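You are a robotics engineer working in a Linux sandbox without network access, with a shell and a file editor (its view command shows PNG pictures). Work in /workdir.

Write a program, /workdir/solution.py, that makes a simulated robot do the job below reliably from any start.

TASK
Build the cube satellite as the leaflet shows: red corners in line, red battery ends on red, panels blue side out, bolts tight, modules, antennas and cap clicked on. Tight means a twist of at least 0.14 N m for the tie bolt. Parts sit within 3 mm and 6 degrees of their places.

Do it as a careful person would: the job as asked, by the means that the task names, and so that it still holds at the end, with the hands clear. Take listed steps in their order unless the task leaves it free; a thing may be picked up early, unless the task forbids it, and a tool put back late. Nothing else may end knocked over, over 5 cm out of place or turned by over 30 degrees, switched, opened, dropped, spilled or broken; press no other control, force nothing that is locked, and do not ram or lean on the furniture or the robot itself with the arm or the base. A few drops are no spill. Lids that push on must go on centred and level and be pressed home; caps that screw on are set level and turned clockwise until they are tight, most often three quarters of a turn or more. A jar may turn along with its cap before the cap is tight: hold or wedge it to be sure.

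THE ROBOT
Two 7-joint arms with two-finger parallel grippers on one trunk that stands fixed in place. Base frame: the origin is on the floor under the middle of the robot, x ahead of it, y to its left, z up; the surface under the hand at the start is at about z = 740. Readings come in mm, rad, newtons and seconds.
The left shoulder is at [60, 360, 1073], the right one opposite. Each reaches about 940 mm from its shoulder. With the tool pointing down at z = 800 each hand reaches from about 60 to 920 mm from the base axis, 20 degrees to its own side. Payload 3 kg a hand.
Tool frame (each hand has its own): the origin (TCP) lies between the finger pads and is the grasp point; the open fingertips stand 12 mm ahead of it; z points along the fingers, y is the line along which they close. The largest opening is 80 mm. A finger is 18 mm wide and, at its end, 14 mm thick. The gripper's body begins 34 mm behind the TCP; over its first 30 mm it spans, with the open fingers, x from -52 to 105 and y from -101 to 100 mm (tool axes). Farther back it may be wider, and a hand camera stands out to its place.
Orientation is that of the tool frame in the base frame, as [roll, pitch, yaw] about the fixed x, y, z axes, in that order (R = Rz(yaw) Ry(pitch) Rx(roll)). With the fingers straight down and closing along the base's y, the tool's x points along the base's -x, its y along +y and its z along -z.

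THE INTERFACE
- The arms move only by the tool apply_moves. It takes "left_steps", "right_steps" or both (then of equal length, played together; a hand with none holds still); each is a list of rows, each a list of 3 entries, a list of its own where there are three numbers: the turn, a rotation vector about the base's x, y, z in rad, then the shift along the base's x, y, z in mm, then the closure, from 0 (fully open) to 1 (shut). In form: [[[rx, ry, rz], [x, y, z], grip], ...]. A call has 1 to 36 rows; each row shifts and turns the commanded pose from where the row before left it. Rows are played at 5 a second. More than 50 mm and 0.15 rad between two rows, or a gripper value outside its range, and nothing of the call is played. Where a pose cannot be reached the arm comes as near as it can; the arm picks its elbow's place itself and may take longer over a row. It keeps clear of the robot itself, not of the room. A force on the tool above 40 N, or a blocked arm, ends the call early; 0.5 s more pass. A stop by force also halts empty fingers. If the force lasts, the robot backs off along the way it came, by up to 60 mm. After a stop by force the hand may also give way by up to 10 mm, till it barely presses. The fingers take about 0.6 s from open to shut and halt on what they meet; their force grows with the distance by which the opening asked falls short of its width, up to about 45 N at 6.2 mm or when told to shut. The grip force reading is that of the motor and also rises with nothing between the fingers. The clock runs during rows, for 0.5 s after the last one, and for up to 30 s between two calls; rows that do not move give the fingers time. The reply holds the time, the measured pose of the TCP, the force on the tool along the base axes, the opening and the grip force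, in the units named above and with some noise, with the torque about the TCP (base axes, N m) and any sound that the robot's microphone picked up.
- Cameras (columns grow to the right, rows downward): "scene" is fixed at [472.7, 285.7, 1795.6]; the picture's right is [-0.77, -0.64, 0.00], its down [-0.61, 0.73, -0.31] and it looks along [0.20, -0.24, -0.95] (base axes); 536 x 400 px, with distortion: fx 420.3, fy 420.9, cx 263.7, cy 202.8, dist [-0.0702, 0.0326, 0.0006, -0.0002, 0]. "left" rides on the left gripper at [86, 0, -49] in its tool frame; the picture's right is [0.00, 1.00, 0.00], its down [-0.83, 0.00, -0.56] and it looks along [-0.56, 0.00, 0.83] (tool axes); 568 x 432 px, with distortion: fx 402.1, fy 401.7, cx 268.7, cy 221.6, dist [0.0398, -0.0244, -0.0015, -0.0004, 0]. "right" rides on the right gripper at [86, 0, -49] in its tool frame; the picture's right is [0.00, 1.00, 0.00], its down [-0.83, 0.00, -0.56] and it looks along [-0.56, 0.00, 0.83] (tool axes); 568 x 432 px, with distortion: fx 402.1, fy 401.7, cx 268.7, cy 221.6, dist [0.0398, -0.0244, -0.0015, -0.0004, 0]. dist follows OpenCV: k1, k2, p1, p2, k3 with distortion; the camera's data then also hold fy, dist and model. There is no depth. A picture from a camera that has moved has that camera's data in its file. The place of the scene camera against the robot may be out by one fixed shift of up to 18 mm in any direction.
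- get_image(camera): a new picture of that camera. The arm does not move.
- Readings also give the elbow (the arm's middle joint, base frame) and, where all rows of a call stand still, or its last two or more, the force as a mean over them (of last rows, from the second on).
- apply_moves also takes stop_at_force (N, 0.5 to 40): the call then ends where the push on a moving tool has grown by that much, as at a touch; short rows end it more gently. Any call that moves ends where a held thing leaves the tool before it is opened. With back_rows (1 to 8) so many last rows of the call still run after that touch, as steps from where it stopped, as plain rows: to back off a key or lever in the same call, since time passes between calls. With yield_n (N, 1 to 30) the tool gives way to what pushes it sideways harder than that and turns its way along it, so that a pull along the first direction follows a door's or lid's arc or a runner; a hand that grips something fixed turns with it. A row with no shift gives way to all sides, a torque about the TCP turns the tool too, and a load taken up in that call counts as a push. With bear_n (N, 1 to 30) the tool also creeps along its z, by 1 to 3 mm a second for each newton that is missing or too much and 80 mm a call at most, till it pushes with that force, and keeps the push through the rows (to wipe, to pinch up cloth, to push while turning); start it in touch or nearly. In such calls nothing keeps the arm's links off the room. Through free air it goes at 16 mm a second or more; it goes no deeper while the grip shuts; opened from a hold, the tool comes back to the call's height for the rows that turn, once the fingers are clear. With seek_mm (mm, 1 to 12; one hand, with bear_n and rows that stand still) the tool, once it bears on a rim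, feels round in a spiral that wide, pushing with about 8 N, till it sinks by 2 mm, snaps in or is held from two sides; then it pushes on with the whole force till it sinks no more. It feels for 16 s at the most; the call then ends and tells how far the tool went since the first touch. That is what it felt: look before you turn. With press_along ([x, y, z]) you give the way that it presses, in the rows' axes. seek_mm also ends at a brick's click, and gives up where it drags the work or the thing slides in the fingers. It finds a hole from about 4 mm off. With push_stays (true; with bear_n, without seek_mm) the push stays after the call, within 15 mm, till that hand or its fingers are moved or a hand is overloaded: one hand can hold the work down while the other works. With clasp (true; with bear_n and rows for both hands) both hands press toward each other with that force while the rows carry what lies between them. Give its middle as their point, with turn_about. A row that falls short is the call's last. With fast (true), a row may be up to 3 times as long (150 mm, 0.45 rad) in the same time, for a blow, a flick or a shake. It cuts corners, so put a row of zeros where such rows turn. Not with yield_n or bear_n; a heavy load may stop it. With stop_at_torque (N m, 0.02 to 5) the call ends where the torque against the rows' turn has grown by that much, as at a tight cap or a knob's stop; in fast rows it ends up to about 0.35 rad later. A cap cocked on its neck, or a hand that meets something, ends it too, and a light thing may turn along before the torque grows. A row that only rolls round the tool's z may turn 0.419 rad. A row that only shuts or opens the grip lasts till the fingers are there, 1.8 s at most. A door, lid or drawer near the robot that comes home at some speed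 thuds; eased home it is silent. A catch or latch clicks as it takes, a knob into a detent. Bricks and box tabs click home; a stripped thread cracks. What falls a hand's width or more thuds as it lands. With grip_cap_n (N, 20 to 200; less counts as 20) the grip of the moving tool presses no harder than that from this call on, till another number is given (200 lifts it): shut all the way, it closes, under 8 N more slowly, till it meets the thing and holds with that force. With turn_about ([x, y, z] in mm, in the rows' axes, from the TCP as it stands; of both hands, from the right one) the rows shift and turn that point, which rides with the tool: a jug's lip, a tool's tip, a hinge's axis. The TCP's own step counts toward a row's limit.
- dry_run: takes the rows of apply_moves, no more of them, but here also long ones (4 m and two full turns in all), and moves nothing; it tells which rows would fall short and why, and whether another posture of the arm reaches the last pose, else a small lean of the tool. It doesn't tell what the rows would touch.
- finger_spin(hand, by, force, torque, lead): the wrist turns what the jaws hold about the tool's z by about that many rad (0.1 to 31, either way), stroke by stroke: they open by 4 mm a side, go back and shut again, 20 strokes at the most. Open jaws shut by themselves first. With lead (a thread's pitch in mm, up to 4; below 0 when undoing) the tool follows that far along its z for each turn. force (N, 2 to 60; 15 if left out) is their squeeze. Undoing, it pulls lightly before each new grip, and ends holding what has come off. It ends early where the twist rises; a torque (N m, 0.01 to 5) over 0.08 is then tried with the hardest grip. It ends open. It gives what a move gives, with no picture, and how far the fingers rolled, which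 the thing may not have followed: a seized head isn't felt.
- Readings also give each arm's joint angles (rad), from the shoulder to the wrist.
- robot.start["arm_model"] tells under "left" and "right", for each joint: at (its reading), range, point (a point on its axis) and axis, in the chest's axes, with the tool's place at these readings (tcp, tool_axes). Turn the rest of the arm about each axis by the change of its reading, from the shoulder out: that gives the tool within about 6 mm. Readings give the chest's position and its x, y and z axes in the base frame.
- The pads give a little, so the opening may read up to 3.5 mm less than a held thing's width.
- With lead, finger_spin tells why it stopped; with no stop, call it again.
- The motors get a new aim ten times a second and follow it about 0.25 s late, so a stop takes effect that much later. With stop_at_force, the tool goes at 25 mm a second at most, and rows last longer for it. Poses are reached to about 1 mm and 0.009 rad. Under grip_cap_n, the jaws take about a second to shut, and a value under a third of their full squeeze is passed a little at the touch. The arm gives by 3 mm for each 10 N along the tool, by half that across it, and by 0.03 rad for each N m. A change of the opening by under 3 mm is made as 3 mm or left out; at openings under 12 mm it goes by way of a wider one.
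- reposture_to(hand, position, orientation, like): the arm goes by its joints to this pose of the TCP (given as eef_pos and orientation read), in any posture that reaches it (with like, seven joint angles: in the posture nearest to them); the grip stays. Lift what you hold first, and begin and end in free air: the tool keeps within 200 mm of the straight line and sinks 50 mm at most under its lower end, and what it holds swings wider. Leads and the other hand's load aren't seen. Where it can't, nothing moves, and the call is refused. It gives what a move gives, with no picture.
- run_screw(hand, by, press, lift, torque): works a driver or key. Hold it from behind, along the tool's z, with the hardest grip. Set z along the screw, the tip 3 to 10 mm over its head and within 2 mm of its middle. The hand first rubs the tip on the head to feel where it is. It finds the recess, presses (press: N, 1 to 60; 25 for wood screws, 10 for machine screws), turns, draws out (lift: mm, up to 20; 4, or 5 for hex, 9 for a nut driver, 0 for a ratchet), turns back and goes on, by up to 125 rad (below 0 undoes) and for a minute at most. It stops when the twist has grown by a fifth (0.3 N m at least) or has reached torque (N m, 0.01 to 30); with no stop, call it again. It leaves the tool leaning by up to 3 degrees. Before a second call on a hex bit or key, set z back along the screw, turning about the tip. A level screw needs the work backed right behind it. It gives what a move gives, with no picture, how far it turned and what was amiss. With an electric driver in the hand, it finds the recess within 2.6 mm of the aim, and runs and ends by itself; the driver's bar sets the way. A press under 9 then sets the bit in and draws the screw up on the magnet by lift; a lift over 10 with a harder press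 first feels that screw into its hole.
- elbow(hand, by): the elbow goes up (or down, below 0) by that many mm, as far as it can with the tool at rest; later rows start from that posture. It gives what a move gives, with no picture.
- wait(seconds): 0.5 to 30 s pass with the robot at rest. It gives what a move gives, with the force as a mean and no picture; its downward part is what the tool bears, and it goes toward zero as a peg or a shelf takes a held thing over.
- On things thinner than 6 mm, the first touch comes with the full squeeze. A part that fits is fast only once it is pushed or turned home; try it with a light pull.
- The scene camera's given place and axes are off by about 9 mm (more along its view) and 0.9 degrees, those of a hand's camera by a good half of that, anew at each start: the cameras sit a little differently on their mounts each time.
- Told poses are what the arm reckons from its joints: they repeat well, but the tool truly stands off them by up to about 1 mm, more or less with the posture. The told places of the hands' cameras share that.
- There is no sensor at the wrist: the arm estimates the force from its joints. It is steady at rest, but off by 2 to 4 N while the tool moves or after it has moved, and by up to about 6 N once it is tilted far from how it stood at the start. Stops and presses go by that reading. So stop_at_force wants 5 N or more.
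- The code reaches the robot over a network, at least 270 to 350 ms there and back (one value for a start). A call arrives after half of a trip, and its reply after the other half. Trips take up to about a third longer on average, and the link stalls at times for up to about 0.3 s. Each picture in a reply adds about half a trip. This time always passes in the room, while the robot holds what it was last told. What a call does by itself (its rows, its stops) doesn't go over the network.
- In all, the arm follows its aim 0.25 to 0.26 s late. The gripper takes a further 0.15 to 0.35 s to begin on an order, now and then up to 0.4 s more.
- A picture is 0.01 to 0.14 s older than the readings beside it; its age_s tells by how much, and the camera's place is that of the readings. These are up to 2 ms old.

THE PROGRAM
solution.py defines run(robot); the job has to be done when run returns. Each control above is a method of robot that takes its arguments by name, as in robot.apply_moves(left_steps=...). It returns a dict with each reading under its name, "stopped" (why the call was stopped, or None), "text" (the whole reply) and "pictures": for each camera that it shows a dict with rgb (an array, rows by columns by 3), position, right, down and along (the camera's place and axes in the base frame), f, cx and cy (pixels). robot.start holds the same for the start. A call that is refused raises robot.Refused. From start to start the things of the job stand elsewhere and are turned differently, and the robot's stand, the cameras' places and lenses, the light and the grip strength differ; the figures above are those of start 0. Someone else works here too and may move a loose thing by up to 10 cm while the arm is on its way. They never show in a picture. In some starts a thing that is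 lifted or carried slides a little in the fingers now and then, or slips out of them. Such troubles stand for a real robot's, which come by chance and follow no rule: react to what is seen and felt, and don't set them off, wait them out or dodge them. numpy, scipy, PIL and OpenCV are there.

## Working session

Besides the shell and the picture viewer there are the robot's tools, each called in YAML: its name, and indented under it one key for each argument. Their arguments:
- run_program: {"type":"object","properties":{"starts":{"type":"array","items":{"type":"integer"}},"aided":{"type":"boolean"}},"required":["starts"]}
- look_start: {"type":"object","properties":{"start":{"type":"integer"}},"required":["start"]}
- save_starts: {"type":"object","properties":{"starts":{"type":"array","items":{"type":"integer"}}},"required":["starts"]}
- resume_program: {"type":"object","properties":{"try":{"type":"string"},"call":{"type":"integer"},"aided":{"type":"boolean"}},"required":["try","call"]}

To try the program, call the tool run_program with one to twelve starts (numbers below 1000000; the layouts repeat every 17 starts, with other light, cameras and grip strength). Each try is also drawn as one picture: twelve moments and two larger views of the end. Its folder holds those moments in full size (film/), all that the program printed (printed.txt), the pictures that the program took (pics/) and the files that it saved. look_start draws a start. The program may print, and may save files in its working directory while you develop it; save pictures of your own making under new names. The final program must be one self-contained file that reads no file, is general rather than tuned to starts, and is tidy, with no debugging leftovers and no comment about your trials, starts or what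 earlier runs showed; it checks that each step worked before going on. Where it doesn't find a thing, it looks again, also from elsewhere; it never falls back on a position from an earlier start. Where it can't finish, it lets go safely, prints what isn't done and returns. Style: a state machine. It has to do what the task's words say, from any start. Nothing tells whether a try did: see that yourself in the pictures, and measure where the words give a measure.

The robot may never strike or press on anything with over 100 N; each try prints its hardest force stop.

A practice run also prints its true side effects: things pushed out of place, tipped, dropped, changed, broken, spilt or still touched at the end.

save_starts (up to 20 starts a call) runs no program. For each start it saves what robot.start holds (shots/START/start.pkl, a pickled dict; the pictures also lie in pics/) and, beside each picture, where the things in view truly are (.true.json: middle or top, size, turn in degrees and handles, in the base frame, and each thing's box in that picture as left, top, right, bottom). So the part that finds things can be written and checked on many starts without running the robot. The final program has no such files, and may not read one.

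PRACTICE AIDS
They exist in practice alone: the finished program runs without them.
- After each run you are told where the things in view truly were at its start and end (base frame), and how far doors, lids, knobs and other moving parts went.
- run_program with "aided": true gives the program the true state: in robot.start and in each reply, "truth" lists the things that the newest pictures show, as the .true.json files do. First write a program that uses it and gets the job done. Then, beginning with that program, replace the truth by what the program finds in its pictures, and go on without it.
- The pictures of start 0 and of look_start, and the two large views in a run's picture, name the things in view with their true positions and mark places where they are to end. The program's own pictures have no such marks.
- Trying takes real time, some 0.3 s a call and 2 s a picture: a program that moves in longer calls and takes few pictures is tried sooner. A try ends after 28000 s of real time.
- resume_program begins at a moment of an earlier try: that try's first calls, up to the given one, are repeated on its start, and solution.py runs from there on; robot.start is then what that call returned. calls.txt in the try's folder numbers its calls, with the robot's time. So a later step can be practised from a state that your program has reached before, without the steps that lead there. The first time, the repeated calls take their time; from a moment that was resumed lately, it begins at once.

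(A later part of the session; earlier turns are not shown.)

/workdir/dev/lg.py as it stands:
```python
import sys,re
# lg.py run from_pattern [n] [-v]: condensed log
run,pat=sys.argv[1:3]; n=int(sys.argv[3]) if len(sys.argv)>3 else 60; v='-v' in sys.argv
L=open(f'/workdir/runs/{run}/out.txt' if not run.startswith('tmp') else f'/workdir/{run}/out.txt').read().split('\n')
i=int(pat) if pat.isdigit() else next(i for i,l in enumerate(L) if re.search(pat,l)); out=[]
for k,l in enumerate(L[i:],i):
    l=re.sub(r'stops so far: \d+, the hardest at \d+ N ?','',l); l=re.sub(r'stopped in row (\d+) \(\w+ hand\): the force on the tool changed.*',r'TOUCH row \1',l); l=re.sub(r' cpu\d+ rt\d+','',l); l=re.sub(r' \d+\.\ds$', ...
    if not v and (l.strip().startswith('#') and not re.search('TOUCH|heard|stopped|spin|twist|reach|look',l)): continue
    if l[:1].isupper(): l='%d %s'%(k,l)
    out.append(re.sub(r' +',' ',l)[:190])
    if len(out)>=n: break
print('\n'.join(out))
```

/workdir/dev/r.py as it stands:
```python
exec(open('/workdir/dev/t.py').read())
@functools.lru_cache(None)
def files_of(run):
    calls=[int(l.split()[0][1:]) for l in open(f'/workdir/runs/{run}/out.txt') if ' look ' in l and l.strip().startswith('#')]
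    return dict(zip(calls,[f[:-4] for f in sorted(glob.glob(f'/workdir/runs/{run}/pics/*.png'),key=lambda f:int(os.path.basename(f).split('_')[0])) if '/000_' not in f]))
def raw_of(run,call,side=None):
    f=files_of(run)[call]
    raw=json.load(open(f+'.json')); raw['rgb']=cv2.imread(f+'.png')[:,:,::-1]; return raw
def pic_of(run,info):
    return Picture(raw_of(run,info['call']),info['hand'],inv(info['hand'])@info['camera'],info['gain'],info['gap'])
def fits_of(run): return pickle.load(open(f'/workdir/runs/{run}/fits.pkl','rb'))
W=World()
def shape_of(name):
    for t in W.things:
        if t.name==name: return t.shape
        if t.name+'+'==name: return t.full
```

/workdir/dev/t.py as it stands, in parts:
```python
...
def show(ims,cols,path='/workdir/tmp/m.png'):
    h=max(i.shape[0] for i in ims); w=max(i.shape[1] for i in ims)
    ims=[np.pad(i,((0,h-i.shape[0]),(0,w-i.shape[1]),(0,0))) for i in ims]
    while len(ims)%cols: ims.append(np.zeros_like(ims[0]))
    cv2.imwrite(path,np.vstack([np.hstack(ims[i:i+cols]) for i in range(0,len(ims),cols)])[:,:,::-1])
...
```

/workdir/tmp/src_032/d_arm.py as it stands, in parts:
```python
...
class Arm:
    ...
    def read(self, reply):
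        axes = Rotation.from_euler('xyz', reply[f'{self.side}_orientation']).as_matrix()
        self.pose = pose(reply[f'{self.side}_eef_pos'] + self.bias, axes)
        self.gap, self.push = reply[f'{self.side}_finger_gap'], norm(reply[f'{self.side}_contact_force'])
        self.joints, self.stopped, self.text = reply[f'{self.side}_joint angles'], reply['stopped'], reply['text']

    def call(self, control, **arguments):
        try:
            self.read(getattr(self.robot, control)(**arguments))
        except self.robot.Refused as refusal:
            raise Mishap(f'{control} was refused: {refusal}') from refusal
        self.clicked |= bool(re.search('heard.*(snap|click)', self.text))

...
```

run_program:
  starts: [14,15,16,19,20,22,24,25,26,27,29,35]
  aided: true

```text
start 14: the program ran to its end; ended at 1282 s after 605 calls; force stops 0; side effects: none; picture: runs/032_start14/film.png
truly, at the start (base frame, mm): yellow battery deck middle [666.0, 258.0, 757.0], turned -85.0 degrees; green computer deck middle [631.0, 471.0, 757.0], turned -106.0 degrees; blue radio deck middle [819.0, 249.0, 757.0], turned -99.0 degrees; top plate middle [801.0, 480.0, 751.0], turned -55.0 degrees; battery cell middle [609.0, -70.0, 755.0], turned -90.0 degrees; battery cell middle [651.0, -70.0, 755.0], turned -90.0 degrees; solar panel middle [820.0, -124.0, 785.0], turned -90.0 degrees; solar panel middle [820.0, -216.0, 785.0], turned -90.0 degrees; solar panel middle [868.0, -124.0, 785.0], turned -90.0 degrees; solar panel middle [870.0, -216.0, 785.0], turned -90.0 degrees; orange plug in module middle [677.0, -211.0, 750.0], turned -80.0 degrees; purple plug in module middle [581.0, -225.0, 750.0], turned -78.0 degrees; tie bolt middle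 [730.0, -50.0, 800.0], turned -90.0 degrees; tie bolt middle [730.0, -94.0, 800.0], turned -90.0 degrees; tie bolt middle [730.0, -138.0, 800.0], turned -90.0 degrees; tie bolt middle [730.0, -182.0, 800.0], turned -90.0 degrees
truly, at the end (base frame, mm): yellow battery deck middle [770.0, 100.0, 779.0], turned -90.0 degrees; blue radio deck middle [770.0, 100.0, 835.0], turned -90.0 degrees; top plate middle [771.0, 100.0, 857.0], turned -90.0 degrees; solar panel middle [724.0, 100.0, 803.0], turned -90.0 degrees; tie bolt middle [813.0, 143.0, 817.0], turned 75.0 degrees; tie bolt middle [813.0, 57.0, 817.0], turned -45.0 degrees; whip antenna middle [808.0, 100.0, 890.0], turned 135.0 degrees; lens cap middle [771.0, 100.0, 864.0], turned 6.0 degrees
The satellite is built.
t1282 rt2565 blocked {'purple': 2} | mishaps {'forced cell': 2, 'forced purple': 1, 'purple module:the purple module is not where it was': 1, 'forced cap': 1}

start 15: the program ran to its end; ended at 1326 s after 615 calls; force stops 0; side effects: none; picture: runs/032_start15/film.png
truly, at the start (base frame, mm): yellow battery deck middle [647.0, 252.0, 757.0], turned -91.0 degrees; green computer deck middle [712.0, 467.0, 757.0], turned -114.0 degrees; blue radio deck middle [772.0, 287.0, 757.0], turned -90.0 degrees; top plate middle [935.0, 419.0, 751.0], turned -106.0 degrees; battery cell middle [609.0, -70.0, 755.0], turned -90.0 degrees; battery cell middle [651.0, -70.0, 755.0], turned -90.0 degrees; solar panel middle [820.0, -124.0, 785.0], turned -90.0 degrees; solar panel middle [820.0, -216.0, 785.0], turned -90.0 degrees; solar panel middle [868.0, -124.0, 785.0], turned -90.0 degrees; solar panel middle [870.0, -216.0, 785.0], turned -90.0 degrees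; orange plug in module middle [650.0, -180.0, 750.0], turned -107.0 degrees; purple plug in module middle [613.0, -146.0, 750.0], turned -94.0 degrees; tie bolt middle [730.0, -50.0, 800.0], turned -90.0 degrees; tie bolt middle [730.0, -94.0, 800.0], turned -90.0 degrees; tie bolt middle [730.0, -138.0, 800.0], turned -90.0 degrees; tie bolt middle [730.0, -182.0, 800.0], turned -90.0 degrees
truly, at the end (base frame, mm): yellow battery deck middle [770.0, 100.0, 779.0], turned -90.0 degrees; green computer deck middle [770.0, 100.0, 807.0], turned -90.0 degrees; blue radio deck middle [770.0, 100.0, 835.0], turned -90.0 degrees; top plate middle [770.0, 100.0, 857.0], turned -90.0 degrees; solar panel middle [770.0, 53.0, 803.0], turned 0.0 degrees; solar panel middle [724.0, 100.0, 803.0], turned -90.0 degrees; tie bolt middle [813.0, 143.0, 817.0], turned 90.0 degrees; tie bolt middle [813.0, 57.0, 817.0], turned -75.0 degrees; tie bolt middle [727.0, 143.0, 817.0], turned 120.0 degrees; tie bolt middle [727.0, 57.0, 817.0], turned 59.0 degrees; whip antenna middle [733.0, 100.0, 890.0], turned 120.0 degrees; whip antenna middle [807.0, 99.0, 890.0], turned 133.0 degrees; lens cap middle [688.0, -304.0, 755.0], turned 115.0 degrees
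Stopped: the hand did not arrive
The satellite is built.
t1326 rt2567 blocked {'orange': 2} | mishaps {'forced purple': 1, 'purple module:stopped in row 10 (left hand): the held thing': 1, 'panel:the hand did not arrive': 1, 'forced cap': 1, 'cap:the hand did not arrive': 15, 'SKIPPED cap': 1}

start 16: the program ran to its end; ended at 1388 s after 645 calls; force stops 0; side effects: none; picture: runs/032_start16/film.png
truly, at the start (base frame, mm): yellow battery deck middle [621.0, 214.0, 757.0], turned -89.0 degrees; green computer deck middle [645.0, 437.0, 757.0], turned -90.0 degrees; blue radio deck middle [877.0, 263.0, 757.0], turned -79.0 degrees; top plate middle [855.0, 443.0, 751.0], turned -58.0 degrees; battery cell middle [609.0, -70.0, 755.0], turned -90.0 degrees; battery cell middle [651.0, -70.0, 755.0], turned -90.0 degrees; solar panel middle [820.0, -124.0, 785.0], turned -90.0 degrees; solar panel middle [820.0, -216.0, 785.0], turned -90.0 degrees; solar panel middle [868.0, -124.0, 785.0], turned -90.0 degrees; solar panel middle [870.0, -216.0, 785.0], turned -90.0 degrees; orange plug in module middle [678.0, -148.0, 750.0], turned -65.0 degrees; purple plug in module middle [605.0, -220.0, 750.0], turned -128.0 degrees; tie bolt middle [730.0, -50.0, 800.0], turned -90.0 degrees; tie bolt middle [730.0, -94.0, 800.0], turned -90.0 degrees; tie bolt middle [730.0, -138.0, 800.0], turned -90.0 degrees; tie bolt middle [730.0, -182.0, 800.0], turned -90.0 degrees
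truly, at the end (base frame, mm): yellow battery deck middle [770.0, 100.0, 779.0], turned -90.0 degrees; green computer deck middle [770.0, 100.0, 807.0], turned -90.0 degrees; blue radio deck middle [770.0, 100.0, 835.0], turned -90.0 degrees; top plate middle [771.0, 100.0, 857.0], turned -90.0 degrees; solar panel middle [770.0, 53.0, 803.0], turned 0.0 degrees; solar panel middle [724.0, 100.0, 803.0], turned -90.0 degrees; tie bolt middle [813.0, 143.0, 817.0], turned 75.0 degrees; tie bolt middle [813.0, 57.0, 817.0], turned -45.0 degrees; tie bolt middle [727.0, 143.0, 817.0], turned 119.0 degrees; tie bolt middle [727.0, 57.0, 817.0], turned 120.0 degrees; whip antenna middle [734.0, 100.0, 890.0], turned 121.0 degrees; whip antenna middle [808.0, 100.0, 890.0], turned 135.0 degrees; lens cap middle [771.0, 100.0, 864.0], turned 149.0 degrees
The satellite is built.
t1388 rt2775 blocked None | mishaps {'yellow deck:the yellow deck is not where it was': 1, 'forced cell': 1, 'forced orange': 1, 'forced purple': 1}

start 19: the program ran to its end; ended at 1799 s after 851 calls; force stops 0; side effects: cs cover on the floor; picture: runs/032_start19/film.png
truly, at the start (base frame, mm): yellow battery deck middle [657.0, 238.0, 757.0], turned -68.0 degrees; green computer deck middle [641.0, 462.0, 757.0], turned -70.0 degrees; blue radio deck middle [835.0, 269.0, 757.0], turned -102.0 degrees; top plate middle [798.0, 426.0, 751.0], turned -73.0 degrees; battery cell middle [609.0, -70.0, 755.0], turned -90.0 degrees; battery cell middle [651.0, -70.0, 755.0], turned -90.0 degrees; solar panel middle [820.0, -124.0, 785.0], turned -90.0 degrees; solar panel middle [820.0, -216.0, 785.0], turned -90.0 degrees; solar panel middle [868.0, -124.0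, 785.0], turned -90.0 degrees; solar panel middle [870.0, -216.0, 785.0], turned -90.0 degrees; orange plug in module middle [666.0, -190.0, 750.0], turned -108.0 degrees; purple plug in module middle [568.0, -153.0, 750.0], turned -85.0 degrees; tie bolt middle [730.0, -50.0, 800.0], turned -90.0 degrees; tie bolt middle [730.0, -94.0, 800.0], turned -90.0 degrees; tie bolt middle [730.0, -138.0, 800.0], turned -90.0 degrees; tie bolt middle [730.0, -182.0, 800.0], turned -90.0 degrees
truly, at the end (base frame, mm): yellow battery deck middle [770.0, 100.0, 779.0], turned -90.0 degrees; green computer deck middle [771.0, 100.0, 807.0], turned -90.0 degrees; blue radio deck middle [771.0, 100.0, 835.0], turned -90.0 degrees; top plate middle [771.0, 100.0, 857.0], turned -90.0 degrees; solar panel middle [771.0, 53.0, 803.0], turned 0.0 degrees; solar panel middle [724.0, 100.0, 803.0], turned -90.0 degrees; tie bolt middle [813.0, 143.0, 817.0], turned 75.0 degrees; tie bolt middle [813.0, 57.0, 817.0], turned -45.0 degrees; tie bolt middle [727.0, 57.0, 817.0], turned 121.0 degrees; tie bolt middle [727.0, 143.0, 817.0], turned 120.0 degrees; whip antenna middle [734.0, 100.0, 890.0], turned 121.0 degrees; whip antenna middle [808.0, 100.0, 890.0], turned 135.0 degrees; lens cap middle [215.0, -402.0, 8.0], turned 105.0 degrees
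Stopped: the cap is not in sight
The satellite is built.
t1799 rt3160 blocked {'orange': 1} | mishaps {'forced cell': 2, 'forced orange': 1, 'forced purple': 1, 'forced cap': 1, 'cap:the cap is not in sight': 4, 'SKIPPED cap': 1}

start 20: the program ran to its end; ended at 2158 s after 912 calls; force stops 0; side effects: none; picture: runs/032_start20/film.png
truly, at the start (base frame, mm): yellow battery deck middle [619.0, 250.0, 757.0], turned -80.0 degrees; green computer deck middle [643.0, 448.0, 757.0], turned -103.0 degrees; blue radio deck middle [807.0, 290.0, 757.0], turned -111.0 degrees; top plate middle [801.0, 467.0, 751.0], turned -106.0 degrees; battery cell middle [609.0, -70.0, 755.0], turned -90.0 degrees; battery cell middle [651.0, -69.0, 755.0], turned -92.0 degrees; solar panel middle [820.0, -124.0, 785.0], turned -90.0 degrees; solar panel middle [820.0, -216.0, 785.0], turned -90.0 degrees; solar panel middle [868.0, -124.0, 785.0], turned -90.0 degrees; solar panel middle [870.0, -216.0, 785.0], turned -90.0 degrees; orange plug in module middle [654.0, -171.0, 750.0], turned -62.0 degrees; purple plug in module middle [598.0, -179.0, 750.0], turned -87.0 degrees; tie bolt middle [730.0, -50.0, 800.0], turned -90.0 degrees; tie bolt middle [730.0, -94.0, 800.0], turned -90.0 degrees; tie bolt middle [730.0, -138.0, 800.0], turned -90.0 degrees; tie bolt middle [730.0, -182.0, 800.0], turned -90.0 degrees
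truly, at the end (base frame, mm): yellow battery deck middle [770.0, 100.0, 779.0], turned -90.0 degrees; green computer deck middle [770.0, 100.0, 807.0], turned -90.0 degrees; blue radio deck middle [770.0, 100.0, 835.0], turned -90.0 degrees; top plate middle [770.0, 100.0, 857.0], turned -90.0 degrees; solar panel middle [817.0, 100.0, 803.0], turned 90.0 degrees; solar panel middle [771.0, 146.0, 803.0], turned 180.0 degrees; solar panel middle [771.0, 53.0, 803.0], turned 0.0 degrees; solar panel middle [724.0, 100.0, 803.0], turned -90.0 degrees; tie bolt middle [813.0, 143.0, 817.0], turned 90.0 degrees; tie bolt middle [813.0, 57.0, 817.0], turned -75.0 degrees; tie bolt middle [727.0, 143.0, 817.0], turned 120.0 degrees; whip antenna middle [733.0, 100.0, 890.0], turned 120.0 degrees; whip antenna middle [807.0, 99.0, 890.0], turned 135.0 degrees; lens cap middle [705.0, 65.0, 768.0], turned -82.0 degrees
Stopped: the cap is not in sight
The satellite is built.
t2158 rt3758 blocked {'cell': 1, 'orange': 2} | mishaps {'forced orange': 1, 'forced purple': 1, 'purple module:the purple module is not where it was': 1, 'forced cap': 1, 'cap:the cap is not in sight': 3, 'cap:no grip takes the cap to its place': 1, 'SKIPPED cap': 1, 'forced antenna': 1}

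start 22: the program ran to its end; ended at 3111 s after 1690 calls; force stops 0; side effects: none; picture: runs/032_start22/film.png
truly, at the start (base frame, mm): yellow battery deck middle [623.0, 253.0, 757.0], turned -91.0 degrees; green computer deck middle [632.0, 434.0, 757.0], turned -118.0 degrees; blue radio deck middle [750.0, 274.0, 757.0], turned -92.0 degrees; top plate middle [792.0, 446.0, 751.0], turned -89.0 degrees; battery cell middle [609.0, -70.0, 755.0], turned -90.0 degrees; battery cell middle [651.0, -70.0, 755.0], turned -90.0 degrees; solar panel middle [820.0, -124.0, 785.0], turned -90.0 degrees; solar panel middle [820.0, -216.0, 785.0], turned -90.0 degrees; solar panel middle [868.0, -124.0, 785.0], turned -90.0 degrees; solar panel middle [870.0, -216.0, 785.0], turned -90.0 degrees; orange plug in module middle [685.0, -216.0, 750.0], turned -101.0 degrees; purple plug in module middle [656.0, -147.0, 750.0], turned -118.0 degrees; tie bolt middle [730.0, -50.0, 800.0], turned -90.0 degrees; tie bolt middle [730.0, -94.0, 800.0], turned -90.0 degrees; tie bolt middle [730.0, -138.0, 800.0], turned -90.0 degrees; tie bolt middle [730.0, -182.0, 800.0], turned -90.0 degrees
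truly, at the end (base frame, mm): yellow battery deck middle [770.0, 100.0, 779.0], turned -90.0 degrees; green computer deck middle [770.0, 100.0, 807.0], turned -90.0 degrees; blue radio deck middle [770.0, 100.0, 835.0], turned -90.0 degrees; top plate middle [770.0, 99.0, 857.0], turned -90.0 degrees; solar panel middle [816.0, 100.0, 803.0], turned 90.0 degrees; solar panel middle [770.0, 146.0, 803.0], turned -180.0 degrees; solar panel middle [769.0, 54.0, 803.0], turned 0.0 degrees; solar panel middle [724.0, 100.0, 803.0], turned -90.0 degrees; tie bolt middle [813.0, 143.0, 817.0], turned 90.0 degrees; tie bolt middle [813.0, 57.0, 817.0], turned -45.0 degrees; tie bolt middle [727.0, 143.0, 817.0], turned 120.0 degrees; tie bolt middle [727.0, 57.0, 817.0], turned 120.0 degrees; whip antenna middle [733.0, 100.0, 890.0], turned 120.0 degrees; whip antenna middle [807.0, 99.0, 890.0], turned 139.0 degrees; lens cap middle [617.0, 255.0, 748.0], turned 132.0 degrees
Stopped: forced
The satellite is built.
t3111 rt9433 blocked {'orange': 1, 'panel': 3, 'cap': 231, 'antenna': 1} | mishaps {'forced cell': 2, 'forced orange': 1, 'forced purple': 1, 'purple module:the purple module is not where it was': 1, 'forced cap': 1, 'SKIPPED cap': 1, 'forced antenna': 1}

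start 24: the program ran to its end; ended at 1596 s after 744 calls; force stops 0; side effects: none; picture: runs/032_start24/film.png
truly, at the start (base frame, mm): yellow battery deck middle [660.0, 298.0, 757.0], turned -66.0 degrees; green computer deck middle [673.0, 433.0, 757.0], turned -91.0 degrees; blue radio deck middle [871.0, 262.0, 757.0], turned -83.0 degrees; top plate middle [852.0, 421.0, 751.0], turned -113.0 degrees; battery cell middle [609.0, -70.0, 755.0], turned -90.0 degrees; battery cell middle [652.0, -66.0, 755.0], turned -90.0 degrees; solar panel middle [820.0, -124.0, 785.0], turned -90.0 degrees; solar panel middle [820.0, -216.0, 785.0], turned -90.0 degrees; solar panel middle [868.0, -124.0, 785.0], turned -90.0 degrees; solar panel middle [870.0, -216.0, 785.0], turned -90.0 degrees; orange plug in module middle [644.0, -183.0, 750.0], turned -90.0 degrees; purple plug in module middle [600.0, -231.0, 750.0], turned -111.0 degrees; tie bolt middle [730.0, -50.0, 800.0], turned -90.0 degrees; tie bolt middle [730.0, -94.0, 800.0], turned -90.0 degrees; tie bolt middle [730.0, -138.0, 800.0], turned -90.0 degrees; tie bolt middle [730.0, -182.0, 800.0], turned -90.0 degrees
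truly, at the end (base frame, mm): blue radio deck middle [771.0, 100.0, 835.0], turned -90.0 degrees; top plate middle [771.0, 100.0, 857.0], turned -90.0 degrees; tie bolt middle [813.0, 143.0, 817.0], turned 96.0 degrees; tie bolt middle [813.0, 57.0, 817.0], turned -74.0 degrees; tie bolt middle [727.0, 143.0, 817.0], turned 119.0 degrees; whip antenna middle [734.0, 100.0, 890.0], turned 101.0 degrees; whip antenna middle [808.0, 100.0, 890.0], turned 134.0 degrees; lens cap middle [771.0, 100.0, 864.0], turned 90.0 degrees
The satellite is built.
t1596 rt3199 blocked {'bolt': 1, 'cap': 2, 'antenna': 3} | mishaps {'forced cell': 2, 'cell:the fingers met something above the cell': 1, 'forced orange': 1, 'forced purple': 1, 'panel:the hand did not arrive': 1, 'top plate:the fingers met something above the top plate': 1, 'antenna:the hand did not arrive': 2, 'forced antenna': 1, 'antenna:no grip takes the antenna to its place': 3}

start 25: the program ran to its end; ended at 1914 s after 882 calls; force stops 0; side effects: none; picture: runs/032_start25/film.png
truly, at the start (base frame, mm): yellow battery deck middle [650.0, 302.0, 757.0], turned -92.0 degrees; green computer deck middle [645.0, 448.0, 757.0], turned -88.0 degrees; blue radio deck middle [789.0, 281.0, 757.0], turned -81.0 degrees; top plate middle [843.0, 417.0, 751.0], turned -109.0 degrees; battery cell middle [609.0, -70.0, 755.0], turned -90.0 degrees; battery cell middle [651.0, -70.0, 755.0], turned -90.0 degrees; solar panel middle [820.0, -124.0, 785.0], turned -90.0 degrees; solar panel middle [820.0, -216.0, 785.0], turned -90.0 degrees; solar panel middle [868.0, -124.0, 785.0], turned -90.0 degrees; solar panel middle [870.0, -216.0, 785.0], turned -90.0 degrees; orange plug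 in module middle [663.0, -194.0, 750.0], turned -70.0 degrees; purple plug in module middle [616.0, -194.0, 750.0], turned -118.0 degrees; tie bolt middle [730.0, -50.0, 800.0], turned -90.0 degrees; tie bolt middle [730.0, -94.0, 800.0], turned -90.0 degrees; tie bolt middle [730.0, -138.0, 800.0], turned -90.0 degrees; tie bolt middle [730.0, -182.0, 800.0], turned -90.0 degrees
truly, at the end (base frame, mm): yellow battery deck middle [770.0, 100.0, 779.0], turned -90.0 degrees; green computer deck middle [770.0, 100.0, 807.0], turned -90.0 degrees; blue radio deck middle [770.0, 100.0, 835.0], turned -90.0 degrees; top plate middle [770.0, 100.0, 857.0], turned -90.0 degrees; solar panel middle [770.0, 146.0, 803.0], turned 180.0 degrees; solar panel middle [724.0, 100.0, 803.0], turned -90.0 degrees; purple plug in module middle [86.0, -151.0, 54.0], turned 75.0 degrees; tie bolt middle [813.0, 143.0, 817.0], turned 90.0 degrees; tie bolt middle [813.0, 57.0, 817.0], turned -45.0 degrees; tie bolt middle [727.0, 143.0, 817.0], turned 120.0 degrees; tie bolt middle [727.0, 57.0, 817.0], turned 120.0 degrees; whip antenna middle [664.0, 26.0, 747.0], turned -107.0 degrees; whip antenna middle [807.0, 99.0, 890.0], turned -12.0 degrees; lens cap middle [770.0, 100.0, 864.0], turned -38.0 degrees
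Stopped: the purple module is not in sight
Stopped: no grip takes the antenna to its place
The satellite is built.
t1914 rt3483 blocked {'orange': 2, 'antenna': 1} | mishaps {'forced cell': 1, 'forced orange': 1, 'forced purple': 1, 'purple module:the purple module is not in sight': 4, 'SKIPPED purple module': 1, 'top plate:the fingers met something above the top plate': 1, 'forced antenna': 2, 'antenna:no grip takes the antenna to its place': 5, 'SKIPPED antenna': 1}

start 26: the program ran to its end; ended at 1316 s after 603 calls; force stops 0; side effects: none; picture: runs/032_start26/film.png
truly, at the start (base frame, mm): yellow battery deck middle [631.0, 300.0, 757.0], turned -75.0 degrees; green computer deck middle [635.0, 472.0, 757.0], turned -116.0 degrees; blue radio deck middle [775.0, 294.0, 757.0], turned -108.0 degrees; top plate middle [863.0, 459.0, 751.0], turned -88.0 degrees; battery cell middle [609.0, -70.0, 755.0], turned -90.0 degrees; battery cell middle [651.0, -70.0, 755.0], turned -90.0 degrees; solar panel middle [820.0, -124.0, 785.0], turned -90.0 degrees; solar panel middle [820.0, -216.0, 785.0], turned -90.0 degrees; solar panel middle [868.0, -124.0, 785.0], turned -90.0 degrees; solar panel middle [870.0, -216.0, 785.0], turned -90.0 degrees; orange plug in module middle [670.0, -178.0, 750.0], turned -120.0 degrees; purple plug in module middle [577.0, -233.0, 750.0], turned -90.0 degrees; tie bolt middle [730.0, -50.0, 800.0], turned -90.0 degrees; tie bolt middle [730.0, -94.0, 800.0], turned -90.0 degrees; tie bolt middle [730.0, -138.0, 800.0], turned -90.0 degrees; tie bolt middle [730.0, -182.0, 800.0], turned -90.0 degrees
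truly, at the end (base frame, mm): yellow battery deck middle [770.0, 100.0, 779.0], turned -90.0 degrees; green computer deck middle [771.0, 100.0, 807.0], turned -90.0 degrees; blue radio deck middle [771.0, 99.0, 835.0], turned -90.0 degrees; top plate middle [771.0, 99.0, 857.0], turned -90.0 degrees; solar panel middle [770.0, 146.0, 803.0], turned -180.0 degrees; solar panel middle [724.0, 99.0, 803.0], turned -90.0 degrees; tie bolt middle [813.0, 143.0, 817.0], turned 75.0 degrees; tie bolt middle [813.0, 57.0, 817.0], turned -45.0 degrees; tie bolt middle [727.0, 57.0, 817.0], turned 120.0 degrees; tie bolt middle [727.0, 143.0, 817.0], turned 120.0 degrees; whip antenna middle [734.0, 99.0, 890.0], turned 120.0 degrees; whip antenna middle [808.0, 99.0, 890.0], turned 135.0 degrees; lens cap middle [771.0, 99.0, 864.0], turned 101.0 degrees
The satellite is built.
t1316 rt2565 blocked None | mishaps {'forced orange': 1, 'forced purple': 1}

start 27: the program ran to its end; ended at 2218 s after 1043 calls; force stops 1, the hardest at 40 N; side effects: none; picture: runs/032_start27/film.png
truly, at the start (base frame, mm): yellow battery deck middle [656.0, 300.0, 757.0], turned -74.0 degrees; green computer deck middle [682.0, 449.0, 757.0], turned -98.0 degrees; blue radio deck middle [872.0, 267.0, 757.0], turned -78.0 degrees; top plate middle [822.0, 429.0, 751.0], turned -117.0 degrees; battery cell middle [609.0, -70.0, 755.0], turned -90.0 degrees; battery cell middle [651.0, -69.0, 755.0], turned -88.0 degrees; solar panel middle [820.0, -124.0, 785.0], turned -90.0 degrees; solar panel middle [820.0, -216.0, 785.0], turned -90.0 degrees; solar panel middle [868.0, -124.0, 785.0], turned -90.0 degrees; solar panel middle [870.0, -216.0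, 785.0], turned -90.0 degrees; orange plug in module middle [682.0, -181.0, 750.0], turned -76.0 degrees; purple plug in module middle [632.0, -184.0, 750.0], turned -90.0 degrees; tie bolt middle [730.0, -50.0, 800.0], turned -90.0 degrees; tie bolt middle [730.0, -94.0, 800.0], turned -90.0 degrees; tie bolt middle [730.0, -138.0, 800.0], turned -90.0 degrees; tie bolt middle [730.0, -182.0, 800.0], turned -90.0 degrees
truly, at the end (base frame, mm): yellow battery deck middle [770.0, 100.0, 779.0], turned -90.0 degrees; green computer deck middle [770.0, 100.0, 807.0], turned -90.0 degrees; blue radio deck middle [770.0, 100.0, 835.0], turned -90.0 degrees; top plate middle [771.0, 100.0, 857.0], turned -90.0 degrees; solar panel middle [770.0, 147.0, 803.0], turned -180.0 degrees; solar panel middle [770.0, 53.0, 803.0], turned 0.0 degrees; solar panel middle [724.0, 100.0, 803.0], turned -90.0 degrees; purple plug in module middle [629.0, 275.0, 765.0], turned 90.0 degrees; tie bolt middle [813.0, 143.0, 817.0], turned 88.0 degrees; tie bolt middle [813.0, 57.0, 817.0], turned -45.0 degrees; tie bolt middle [727.0, 143.0, 817.0], turned 104.0 degrees; tie bolt middle [727.0, 57.0, 817.0], turned 119.0 degrees; whip antenna middle [734.0, 100.0, 890.0], turned 120.0 degrees; whip antenna middle [662.0, -33.0, 749.0], turned 47.0 degrees; lens cap middle [632.0, 275.0, 748.0], turned -70.0 degrees
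Stopped: the hand did not arrive
Stopped: no grip takes the cap to its place
Stopped: no grip takes the antenna to its place
The satellite is built.
t2218 rt3675 blocked {'cell': 1, 'blue': 2} | mishaps {'yellow deck:stopped in row 5 (left hand): the held thing ': 1, 'forced cell': 1, 'forced purple': 1, 'purple module:the purple module is not where it was': 1, 'purple module:the hand did not arrive': 12, 'SKIPPED purple module': 1, 'cap:no grip takes the cap to its place': 6, 'SKIPPED cap': 1, 'forced antenna': 1, 'antenna:no grip takes the antenna to its place': 5, 'SKIPPED antenna': 1}

start 29: the program ran to its end; ended at 1247 s after 455 calls; force stops 0; side effects: none; picture: runs/032_start29/film.png
truly, at the start (base frame, mm): yellow battery deck middle [681.0, 301.0, 757.0], turned -88.0 degrees; green computer deck middle [642.0, 420.0, 757.0], turned -91.0 degrees; blue radio deck middle [812.0, 276.0, 757.0], turned -90.0 degrees; top plate middle [799.0, 472.0, 751.0], turned -52.0 degrees; battery cell middle [609.0, -70.0, 755.0], turned -90.0 degrees; battery cell middle [651.0, -70.0, 755.0], turned -90.0 degrees; solar panel middle [820.0, -124.0, 785.0], turned -90.0 degrees; solar panel middle [820.0, -216.0, 785.0], turned -90.0 degrees; solar panel middle [868.0, -124.0, 785.0], turned -90.0 degrees; solar panel middle [870.0, -216.0, 785.0], turned -90.0 degrees; orange plug in module middle [676.0, -170.0, 750.0], turned -85.0 degrees; purple plug in module middle [684.0, -237.0, 750.0], turned -126.0 degrees; tie bolt middle [730.0, -50.0, 800.0], turned -90.0 degrees; tie bolt middle [730.0, -94.0, 800.0], turned -90.0 degrees; tie bolt middle [730.0, -138.0, 800.0], turned -90.0 degrees; tie bolt middle [730.0, -182.0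, 800.0], turned -90.0 degrees
truly, at the end (base frame, mm): yellow battery deck middle [770.0, 100.0, 779.0], turned -90.0 degrees; green computer deck middle [770.0, 100.0, 807.0], turned -90.0 degrees; blue radio deck middle [770.0, 100.0, 835.0], turned -90.0 degrees; top plate middle [799.0, 472.0, 751.0], turned -52.0 degrees; battery cell middle [741.0, 100.0, 774.0], turned -90.0 degrees; solar panel middle [820.0, -124.0, 785.0], turned -90.0 degrees; solar panel middle [873.0, 96.0, 748.0], turned 33.0 degrees; solar panel middle [868.0, -124.0, 785.0], turned -90.0 degrees; solar panel middle [870.0, -216.0, 785.0], turned -90.0 degrees; orange plug in module middle [744.0, 100.0, 804.0], turned -90.0 degrees; purple plug in module middle [744.0, 100.0, 832.0], turned -90.0 degrees; tie bolt middle [730.0, -50.0, 800.0], turned -90.0 degrees; tie bolt middle [730.0, -94.0, 800.0], turned -90.0 degrees; tie bolt middle [730.0, -138.0, 800.0], turned -90.0 degrees; tie bolt middle [730.0, -182.0, 800.0], turned -90.0 degrees; whip antenna middle [730.0, -245.0, 783.0], turned -90.0 degrees
Stopped: no grip takes the panel to its place
Not done: panel, panel, panel, panel, top plate, bolt, bolt, bolt, bolt, cap, antenna, antenna
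t1246 rt2289 blocked {'orange': 3, 'purple': 1} | mishaps {'green deck:the green deck is not where it was': 1, 'forced orange': 1, 'purple module:stopped in row 11 (right hand): the held thin': 1, 'forced purple': 1, 'panel:stopped in row 23 (right hand): the held thin': 1, 'panel:no grip takes the panel to its place': 5, 'panel:the panel is not where it was': 1}

start 35: the program ran to its end; ended at 3042 s after 1652 calls; force stops 0; side effects: none; picture: runs/032_start35/film.png
truly, at the start (base frame, mm): yellow battery deck middle [636.0, 279.0, 757.0], turned -73.0 degrees; green computer deck middle [681.0, 480.0, 757.0], turned -121.0 degrees; blue radio deck middle [779.0, 287.0, 757.0], turned -112.0 degrees; top plate middle [837.0, 447.0, 751.0], turned -87.0 degrees; battery cell middle [609.0, -70.0, 755.0], turned -90.0 degrees; battery cell middle [651.0, -70.0, 755.0], turned -90.0 degrees; solar panel middle [820.0, -124.0, 785.0], turned -90.0 degrees; solar panel middle [820.0, -216.0, 785.0], turned -90.0 degrees; solar panel middle [868.0, -124.0, 785.0], turned -90.0 degrees; solar panel middle [870.0, -216.0, 785.0], turned -90.0 degrees; orange plug in module middle [663.0, -137.0, 750.0], turned -62.0 degrees; purple plug in module middle [643.0, -191.0, 750.0], turned -75.0 degrees; tie bolt middle [730.0, -50.0, 800.0], turned -90.0 degrees; tie bolt middle [730.0, -94.0, 800.0], turned -90.0 degrees; tie bolt middle [730.0, -138.0, 800.0], turned -90.0 degrees; tie bolt middle [730.0, -182.0, 800.0], turned -90.0 degrees
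truly, at the end (base frame, mm): yellow battery deck middle [770.0, 100.0, 779.0], turned -90.0 degrees; green computer deck middle [770.0, 100.0, 807.0], turned -90.0 degrees; blue radio deck middle [770.0, 100.0, 835.0], turned -90.0 degrees; top plate middle [771.0, 100.0, 857.0], turned -90.0 degrees; solar panel middle [724.0, 100.0, 803.0], turned -90.0 degrees; tie bolt middle [813.0, 143.0, 817.0], turned 91.0 degrees; tie bolt middle [813.0, 57.0, 817.0], turned -45.0 degrees; tie bolt middle [727.0, 143.0, 817.0], turned 120.0 degrees; tie bolt middle [727.0, 57.0, 817.0], turned 120.0 degrees; whip antenna middle [734.0, 100.0, 890.0], turned 120.0 degrees; whip antenna middle [680.0, -103.0, 747.0], turned -20.0 degrees; lens cap middle [629.0, 277.0, 748.0], turned 48.0 degrees
Stopped: forced
Stopped: no grip takes the antenna to its place
The satellite is built.
t3042 rt8499 blocked {'purple': 2, 'cap': 264} | mishaps {'forced cell': 1, 'forced orange': 1, 'forced purple': 1, 'forced cap': 1, 'SKIPPED cap': 1, 'forced antenna': 1, 'antenna:no grip takes the antenna to its place': 5, 'SKIPPED antenna': 1}
```

```bash
cd /workdir; for s in 14 15 16 19 20 22 24 25 26 27 29 35; do echo "== $s"; grep -n -E "held thing left" runs/032_start$s/out.txt | grep -v MISHAP | cut -c1-130; done; python3 dev/lg.py 032_start29 'panel.*held thing left|MISHAP Slip stopped in row 23' 1 >/dev/null; n=$(grep -n "MISHAP Slip stopped in row 23" runs/032_start29/out.txt | cut -d: -f1); python3 dev/lg.py 032_start29 $((n-24)) 44 -v | cut -c1-170
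```

```text
== 14
== 15
537:      #225 l n21 (630.0 272.5 777.0 y-39 l22) gap 0.0 gf 24 F [-2, 2, 0] q [-0.   0.7  0.1  1.8  0.2  1.  -0.7] stopped in row
== 16
== 19
== 20
== 22
308:      #126 l n18 (609.7 -69.1 828.7 y-90 l0) gap 0.0 gf 29 F [1, -1, -1] q [ 0.4  0.8  0.3  1.6 -0.3  0.8 -0.7] stopped in row
== 24
== 25
== 26
== 27
156:      #60 l n10 (704.2 217.7 793.1 y-80 l0) gap 0.0 gf 29 F [-1, 0, -1] stopped in row 5 (left hand): the held thing left the 
231:      #93 l n16 (609.3 -68.3 835.7 y-90 l0) gap 0.0 gf 29 F [-2, 0, -3] q [ 0.4  0.8  0.3  1.6 -0.3  0.8 -0.7] stopped in row 
== 29
571:      #241 r n34 (655.2 -135.7 823.6 y121 l12) gap 0.0 gf 0 F [0, 1, -1] q [ 0.3  0.6  0.   2.  -0.2  0.4 -1.6] stopped in row
774:      #339 r n36 (790.5 -30.8 918.9 y49 l-27) gap 0.0 gf 25 F [-1, 2, 0] q [ 0.4  0.8  0.   1.4  0.3  0.5 -0.7] heard: thud st
== 35
 rests (744.1 99.7 821.8 y-179.9 t0.0) vs seat [ 0.1 -0. 0.3] 0.0 fast True
 truth [744.0, 100.0, 832.0] -90.0 0 mine [744.1 99.7 832.3]
 snap 330
754 CHOOSE t694 tries 3.5 purple module
755 ACCEPT t694 tries 3.5 purple module
 snap 330
757 CHOOSE t694 tries 0 purple module
 plan panel (819.4 -216.3 744.0 y0.2 t0.1) right cost 4.2 w 2 pick (819.4 -218.3 818.9 y-90 l36) put (767.9 146.1 872.9 y-180 l36) to (769.9 146.1 762.0 y-89.9 t0.0) FINA
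759 APPROACH t694 tries 0 panel
 #331 l n19 (635.3 551.4 1002.7 y0 l-0) gap 37.2 gf 0 F [0, 1, 1] q [-0.5 0.2 0.1 1.9 -0. 1. -0.3]
 #333 r n18 (819.4 -219.2 863.9 y-90 l36) gap 14.4 gf 0 F [0, 0, -3] q [ 0.1 1. -0.1 1.1 0.8 1.1 1.2]
 #334 look r (819.4 -219.2 863.9 y-90 l36)
 [218] track panel rack (844.9 -169.7 740.1 y0.3 t0.1) e0.74 c0.50 n233 d[1.7 0.4 0.1]
 [219] track panel (819.4 -216.0 744.0 y0.2 t3.2) e0.50 c0.50 n36 d[-0. 0.2 -0. ]
 truth [820.0, -216.0, 785.0] -90.0 2 mine [ 818.8 -215.6 785.4]
766 PICK t705 tries 0 panel
 #335 r n2 (817.1 -217.8 856.1 y-89 l36) gap 14.4 gf 0 F [-1, 1, -1]
 #336 r n9 f7 (817.0 -218.6 818.8 y-89 l36) gap 14.4 gf 0 F [0, -1, -2]
 #337 r n3 (817.2 -218.6 818.8 y-89 l36) gap 1.8 gf 34 F [0, -1, -2]
 #338 r n2 (816.8 -218.4 826.1 y-89 l36) gap 1.8 gf 34 F [-1, 1, -2]
 held (821.0 -215.1 751.4 y0.3 t3.2) in hand [-17.2 -0.02 28.88] feeler 0
772 CARRY t712 tries 0 panel
 #339 r n36 (790.5 -30.8 918.9 y49 l-27) gap 0.0 gf 25 F [-1, 2, 0] q [ 0.4 0.8 0. 1.4 0.3 0.5 -0.7] heard: thud stopped in row 23 (right hand): the held thing left the t
 !! MISHAP Slip stopped in row 23 (right hand): the held thing left the tool; the commanded pose is now the measured one
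775 RECOVER t718 tries 1 panel
 #340 r n4 (790.6 -31.2 944.1 y49 l-27) gap 0.0 gf 25 F [-1, 1, -2]
 snap 340
778 CHOOSE t720 tries 1 panel
779 LOCATE t720 tries 1 panel
 #341 r n8 (764.1 -29.5 909.0 y25 l-4) gap 80.0 gf 0 F [-1, 0, 0]
 #342 look r (764.1 -29.5 909.0 y25 l-4)
 #343 r n12 (808.1 -80.9 901.1 y90 l-12) gap 80.0 gf 0 F [-1, 0, 0]
 #344 look r (808.1 -80.9 901.1 y90 l-12)
 #345 r n21 (757.1 35.5 900.7 y-40 l-12) gap 80.0 gf 0 F [-1, 0, -1] q [ 0.8 1.1 -0.4 0.9 0.2 1.1 1.2]
 #346 look r (757.1 35.5 900.7 y-40 l-12)
 [220] search panel (819.6 -125.0 739.9 y180.0 t0.2) e0.89 c0.50 n124
 [220] search panel (819.0 -124.0 740.0 y-179.9 t0.0) e0.82 c0.50 n141
 [221] track panel (1134.2 -66.1 734.3 y-110.3 t9.1) e0.64 c0.50 n36 d[-10.6 0.2 -5.8]
 [223] track panel (612.9 239.0 740.1 y-93.4 t0.8) e0.59 c0.50 n27 d[-2.4 -0.4 0.1]
 [225] track panel (901.7 202.4 743.6 y-170.1 t2.1) e0.52 c0.50 n137 d[-2.6 -0.6 3.4]
 [227] search panel (869.2 -127.7 740.2 y-179.7 t0.0) e1.00 c0.50 n28
 [227] search panel (819.3 -124.0 740.0 y-179.9 t0.0) e0.90 c0.50 n139
 [228] track panel (841.8 -118.8 739.7 y-144.9 t2.3) e0.57 c0.50 n176 d[ 2.9 -0.3 -0.4]
 [230] track panel (1134.2 -66.1 734.3 y-110.3 t9.1) e0.64 c0.50 n36 d[-10.6 0.2 -5.8]
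```

```bash
cd /workdir && for s in 15 24 27; do echo "== $s"; grep -B4 -m2 "MISHAP Mishap the hand did not arrive" runs/032_start$s/out.txt | cut -c1-260; done; echo; grep -B3 -m1 "fingers met something above the top" runs/032_start24/out.txt runs/032_start25/out.txt -h | cut -c1-200; grep -c REPOSTURE runs/032*/out.txt | tr '\n' ' '
```

```text
== 15
CHOOSE t759 cpu68 rt1469 tries 0.5 panel
SEAT t759 cpu68 rt1469 tries 0.5 panel
      #357 r n18 (762.1 48.6 908.6 y15 l-8) gap 0.0 gf 26 F [2, -1, 2] q [ 0.6  1.  -0.1  0.9  0.   1.1  0.3]
      #358 r n20 f8 (762.6 49.6 858.6 y15 l-8) gap 0.0 gf 25 F [2, -1, 8] q [ 0.6  1.1 -0.1  1.   0.   1.   0.3]
  !! MISHAP Mishap the hand did not arrive
--
    [421] track cap (693.7 -301.1 755.1 y-65.4 t90.0) e0.93 c1.00 n55 d[-0.6 -0.8  0.2] 0.1s
  truth [688.0, -304.0, 755.0] 115.0 90 mine [ 686.5 -304.4  755.1]
PICK t1083 cpu84 rt2093 tries 1 cap
      #497 r n2 (680.2 -307.7 804.9 y-154 l50) gap 43.7 gf 0 F [6, 0, 2] right hand out of reach, approached as far as the arm can: row 1 (row 1: joint 6, 7 at its end (1 is at the shoulder); short by 7.0 mm and 0.035 rad)
  !! MISHAP Mishap the hand did not arrive
== 24
SEAT t969 cpu79 rt1750 tries 0.5 panel
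      #469 r n18 (761.5 49.4 909.2 y15 l-8) gap 0.0 gf 25 F [0, -2, 0] q [ 0.6  1.  -0.1  0.9  0.   1.1  0.3]
      #470 r n20 f8 (761.8 49.7 858.2 y15 l-8) gap 0.0 gf 24 F [-3, 0, 6] q [ 0.6  1.1 -0.1  0.9  0.   1.   0.3]
      #471 r n4 (761.4 49.1 896.8 y15 l-8) gap 0.0 gf 25 F [-1, 0, 0]
  !! MISHAP Mishap the hand did not arrive
--
LOWER t1330 cpu97 rt2597 tries 0 antenna
      #638 r n4 (806.2 99.3 913.6 y-150 l30) gap 3.6 gf 32 F [0, 0, 0]
      #639 r n8 f6 (805.4 99.7 907.5 y-150 l30) gap 3.6 gf 32 F [-1, 0, -2] stopped in row 8 (right hand): the force on the tool changed by as much as was asked; the commanded pose now lies on the row's line, as far along as t
      #640 r n11 f27 (806.2 99.8 901.1 y-150 l30) gap 4.0 gf 32 F [-2, 0, 7] heard: snap
  !! MISHAP Mishap the hand did not arrive
== 27
      #312 l n33 (630.9 275.1 775.5 y-0 l46) gap 29.1 gf 38 F [-1, -2, -1] q [ 0.1  1.  -0.   1.2  0.1  1.7  0.1] stops so far: 1, the hardest at 40 N
ALIGN t643 cpu73 rt1271 tries 2 purple module
      #313 look l (630.9 275.1 775.5 y-0 l46)
      #314 l n2 (631.2 275.0 775.4 y0 l46) gap 29.1 gf 38 F [-8, -1, 17] stops so far: 1, the hardest at 40 N
  !! MISHAP Mishap the hand did not arrive
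--
      #316 l n3 (631.3 275.2 776.0 y-0 l46) gap 29.1 gf 37 F [0, 0, 0] stops so far: 1, the hardest at 40 N
ALIGN t648 cpu73 rt1281 tries 3 purple module
      #317 look l (631.3 275.2 776.0 y-0 l46)
      #318 l n3 (631.7 275.1 775.7 y0 l46) gap 29.1 gf 38 F [-6, 0, 20] stops so far: 1, the hardest at 40 N
  !! MISHAP Mishap the hand did not arrive

PICK t1050 cpu81 rt1880 tries 0 top plate
      #502 l n2 (850.9 420.2 797.2 y-128 l6) gap 39.9 gf 0 F [1, 0, 1]
      #503 l n9 f7 (852.6 420.4 765.7 y-128 l6) gap 39.9 gf 0 F [0, 0, 3] stopped in row 9 (left hand): the force on the tool changed by as much as was asked; the commanded pose now lies on the row's 
  !! MISHAP Mishap the fingers met something above the top plate
--
PICK t1446 cpu75 rt2651 tries 0 top plate
      #681 l n2 (843.3 416.7 797.0 y-124 l6) gap 39.7 gf 0 F [0, 1, 0]
      #682 l n9 f7 (844.4 416.5 765.8 y-124 l6) gap 39.7 gf 0 F [1, 1, 2] stopped in row 9 (left hand): the force on the tool changed by as much as was asked; the commanded pose now lies on the row's 
  !! MISHAP Mishap the fingers met something above the top plate
runs/032_start14/out.txt:0 runs/032_start15/out.txt:0 runs/032_start16/out.txt:0 runs/032_start19/out.txt:0 runs/032_start20/out.txt:0 runs/032_start22/out.txt:0 runs/032_start24/out.txt:0 runs/032_start25/out.txt:0 runs/032_start26/out.txt:0 runs/032_start27/out.txt:0 runs/032_start29/out.txt:0 runs/032_start35/out.txt:0 
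```

```bash
cd /workdir && n=$(grep -n "FORCED DROP" runs/032_start27/out.txt | tail -2 | head -1 | cut -d: -f1); python3 dev/lg.py 032_start27 $n 200 -v | grep -vE "look|snap|CHOOSE" | sed -E 's/ q \[[^]]*\]//' | cut -c1-175 | head -64
```

```text
 #286 l n17 (628.4 27.0 817.0 y0 l28) gap 42.3 gf 0 F [-1, -1, 0] 
 #287 l n3 (628.9 27.6 817.2 y0 l28) gap 42.3 gf 0 F [-1, -1, -1] 
660 RECOVER t582 tries 1 purple module
 #288 l n4 (628.5 27.8 842.1 y0 l28) gap 0.0 gf 29 F [-1, 0, -1] 
664 LOCATE t584 tries 1 purple module
 #289 l n9 (617.1 29.5 910.5 y-31 l12) gap 80.1 gf 0 F [0, 0, -1] 
 #291 l n12 (620.5 21.7 910.0 y35 l12) gap 80.1 gf 0 F [-1, 0, 1] 
 #293 l n21 (624.1 34.9 910.2 y-96 l12) gap 80.1 gf 0 F [-2, 1, 0] 
 [236] search purple module (622.7 -5.2 747.9 y-17.2 t89.9) e0.80 c0.92 n351
 [237] track purple module (622.9 -5.3 747.2 y-3.6 t89.1) e0.82 c0.91 n351 d[ 0.1 -0.1 -0.7]
 rests (622.7 -5.2 747.9 y-17.2 t89.9) vs seat [-110.4 -105.2 -84.1] 89.9 fast False
 truth [633.0, -5.0, 748.0] -90.0 90 mine [633.2 -5.2 747.9]
677 MAKE_ROOM t596 tries 1 purple module
 plan purple module (622.7 -5.2 747.9 y-17.2 t89.9) left cost 1.8 w 30 pick (632.7 -5.2 757.4 y180 l0) put (618.4 275.5 757.5 y-0 l-0) to (628.4 275.5 748.0 y180.0 t90.0) RELA
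679 APPROACH t596 tries 1 purple module
 #296 l n15 (632.6 -5.4 802.1 y180 l0) gap 44.0 gf 0 F [-1, 0, 1] 
 [239] track purple module (623.4 -15.7 747.9 y-17.0 t89.9) e0.10 c0.50 n127 d[ 0.6 -10.5 0. ]
 !! MISHAP Mishap the purple module is not where it was
 truth [574.0, -10.0, 748.0] -92.0 90 mine [633.2 -5.2 747.9]
685 RECOVER t604 tries 2 purple module
 #298 l n4 (632.6 -5.6 826.9 y180 l0) gap 44.0 gf 0 F [-1, 0, 0] 
689 LOCATE t606 tries 2 purple module
 #299 l n22 (626.8 -3.8 897.1 y-32 l12) gap 80.1 gf 0 F [-2, 1, 0] 
 #301 l n12 (629.0 -10.4 897.0 y32 l12) gap 80.1 gf 0 F [-1, -1, 0] 
 #303 l n21 (632.4 3.2 897.1 y-98 l12) gap 80.1 gf 0 F [-1, -1, 0] 
 [240] search purple module (563.3 -10.0 748.0 y-63.1 t89.9) e0.78 c0.86 n331
 [241] track purple module (563.4 -10.1 746.9 y10.9 t87.9) e0.86 c0.88 n331 d[ 0.1 -0.1 -1.1]
 rests (563.4 -10.1 746.9 y10.9 t87.9) vs seat [ -44. -285.8 -0.7] 177.9 fast False
 truth [574.0, -10.0, 748.0] -92.0 90 mine [573.9 -10.3 747.3]
 plan purple module (563.4 -10.1 746.9 y10.9 t87.9) left cost 3.0 w 30 pick (576.3 -10.5 756.3 y179 l-18) put (631.2 275.5 758.6 y-0 l46) to (628.4 275.5 742.8 y0.0 t24.0) REL
703 APPROACH t621 tries 2 purple module
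 #306 l n18 (576.6 -9.6 800.5 y179 l-18) gap 44.0 gf 0 F [1, -1, 0] 
 [243] track purple module (563.7 -10.1 747.8 y10.3 t87.9) e0.76 c1.00 n113 d[ 0.3 -0.1 0.9]
 truth [574.0, -10.0, 748.0] -92.0 90 mine [574.2 -10.5 748.2]
708 PICK t628 tries 2 purple module
 #308 l n2 (576.8 -9.8 794.2 y178 l-18) gap 44.0 gf 0 F [-1, 0, 1] 
 #309 l n9 f7 (576.5 -11.1 757.2 y178 l-18) gap 44.0 gf 0 F [-2, -1, 1] 
 #310 l n3 (576.6 -11.0 757.2 y178 l-18) gap 29.1 gf 37 F [-2, -1, 1] 
 #311 l n2 (576.3 -10.8 764.3 y178 l-18) gap 29.1 gf 38 F [0, 0, -1] 
 held (563.4 -10.2 754.9 y13.0 t87.9) in hand [ 0.43 -0. 9.31] feeler 0
714 CARRY t636 tries 2 purple module
 #312 l n33 (630.9 275.1 775.5 y-0 l46) gap 29.1 gf 38 F [-1, -2, -1] 
716 ALIGN t643 tries 2 purple module
 #314 l n2 (631.2 275.0 775.4 y0 l46) gap 29.1 gf 38 F [-8, -1, 17] 
 !! MISHAP Mishap the hand did not arrive
 held (628.4 275.0 759.7 y180.0 t23.8) in hand [ 0.43 -0. 9.31] feeler 0
 truth [625.0, 275.0, 769.0] 90.0 26 mine [624.2 275. 769.3]
722 RECOVER t645 tries 3 purple module
 #315 l n4 (630.9 275.1 782.9 y-0 l46) gap 29.1 gf 38 F [0, -2, -1] 
724 CARRY t646 tries 3 purple module
 #316 l n3 (631.3 275.2 776.0 y-0 l46) gap 29.1 gf 37 F [0, 0, 0] 
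726 ALIGN t648 tries 3 purple module
 #318 l n3 (631.7 275.1 775.7 y0 l46) gap 29.1 gf 38 F [-6, 0, 20] 
 !! MISHAP Mishap the hand did not arrive
 held (628.9 275.1 760.0 y180.0 t23.7) in hand [ 0.43 -0. 9.31] feeler 0
 truth [625.0, 275.0, 769.0] 90.0 26 mine [624.7 275.1 769.6]
732 RECOVER t650 tries 4 purple module
 #319 l n4 (630.8 275.6 783.2 y0 l46) gap 29.1 gf 38 F [0, 0, -2] 
734 CARRY t651 tries 4 purple module
 #320 l n3 (630.8 275.7 775.5 y0 l46) gap 29.1 gf 38 F [-1, -1, 2] 
736 ALIGN t653 tries 4 purple module
 #322 l n2 (631.9 275.5 775.4 y0 l46) gap 29.1 gf 38 F [-7, 1, 20] 
 !! MISHAP Mishap the hand did not arrive
 held (629.1 275.5 759.7 y179.9 t23.6) in hand [ 0.43 -0. 9.31] feeler 0
```

```bash
cd /workdir && grep -n -m1 "hardest at 40" runs/032_start27/out.txt | cut -c1-330; cat > dev/pc.py <<'EOF'
"""pc.py RUN call...: raw pictures side by side"""
exec(open('/workdir/dev/r.py').read())
run=sys.argv[1]; ims=[np.ascontiguousarray(raw_of(run,int(c))['rgb'][::-1,::-1]) for c in sys.argv[2:]]
show(ims,min(len(ims),2))
EOF
python3 dev/pc.py 032_start27 313; grep -E "^ *31[2-4]" runs/032_start27/calls.txt | cut -c1-300; python3 dev/lg.py 032_start27 '#314' 1 -v
```

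```text
479:      #205 r n11 f27 (739.8 100.1 814.1 y0 l-25) gap 29.1 gf 38 F [1, -1, 1] stops so far: 1, the hardest at 40 N stopped in row 9 (right hand): the force on the tool passed its limit at 40 N (the readings are from after the stop); the commanded pose is now the me
312 643.1 s apply_moves
313 643.4 s get_image
314 644.8 s apply_moves
 #314 l n2 (631.2 275.0 775.4 y0 l46) gap 29.1 gf 38 F [-8, -1, 17] 
```

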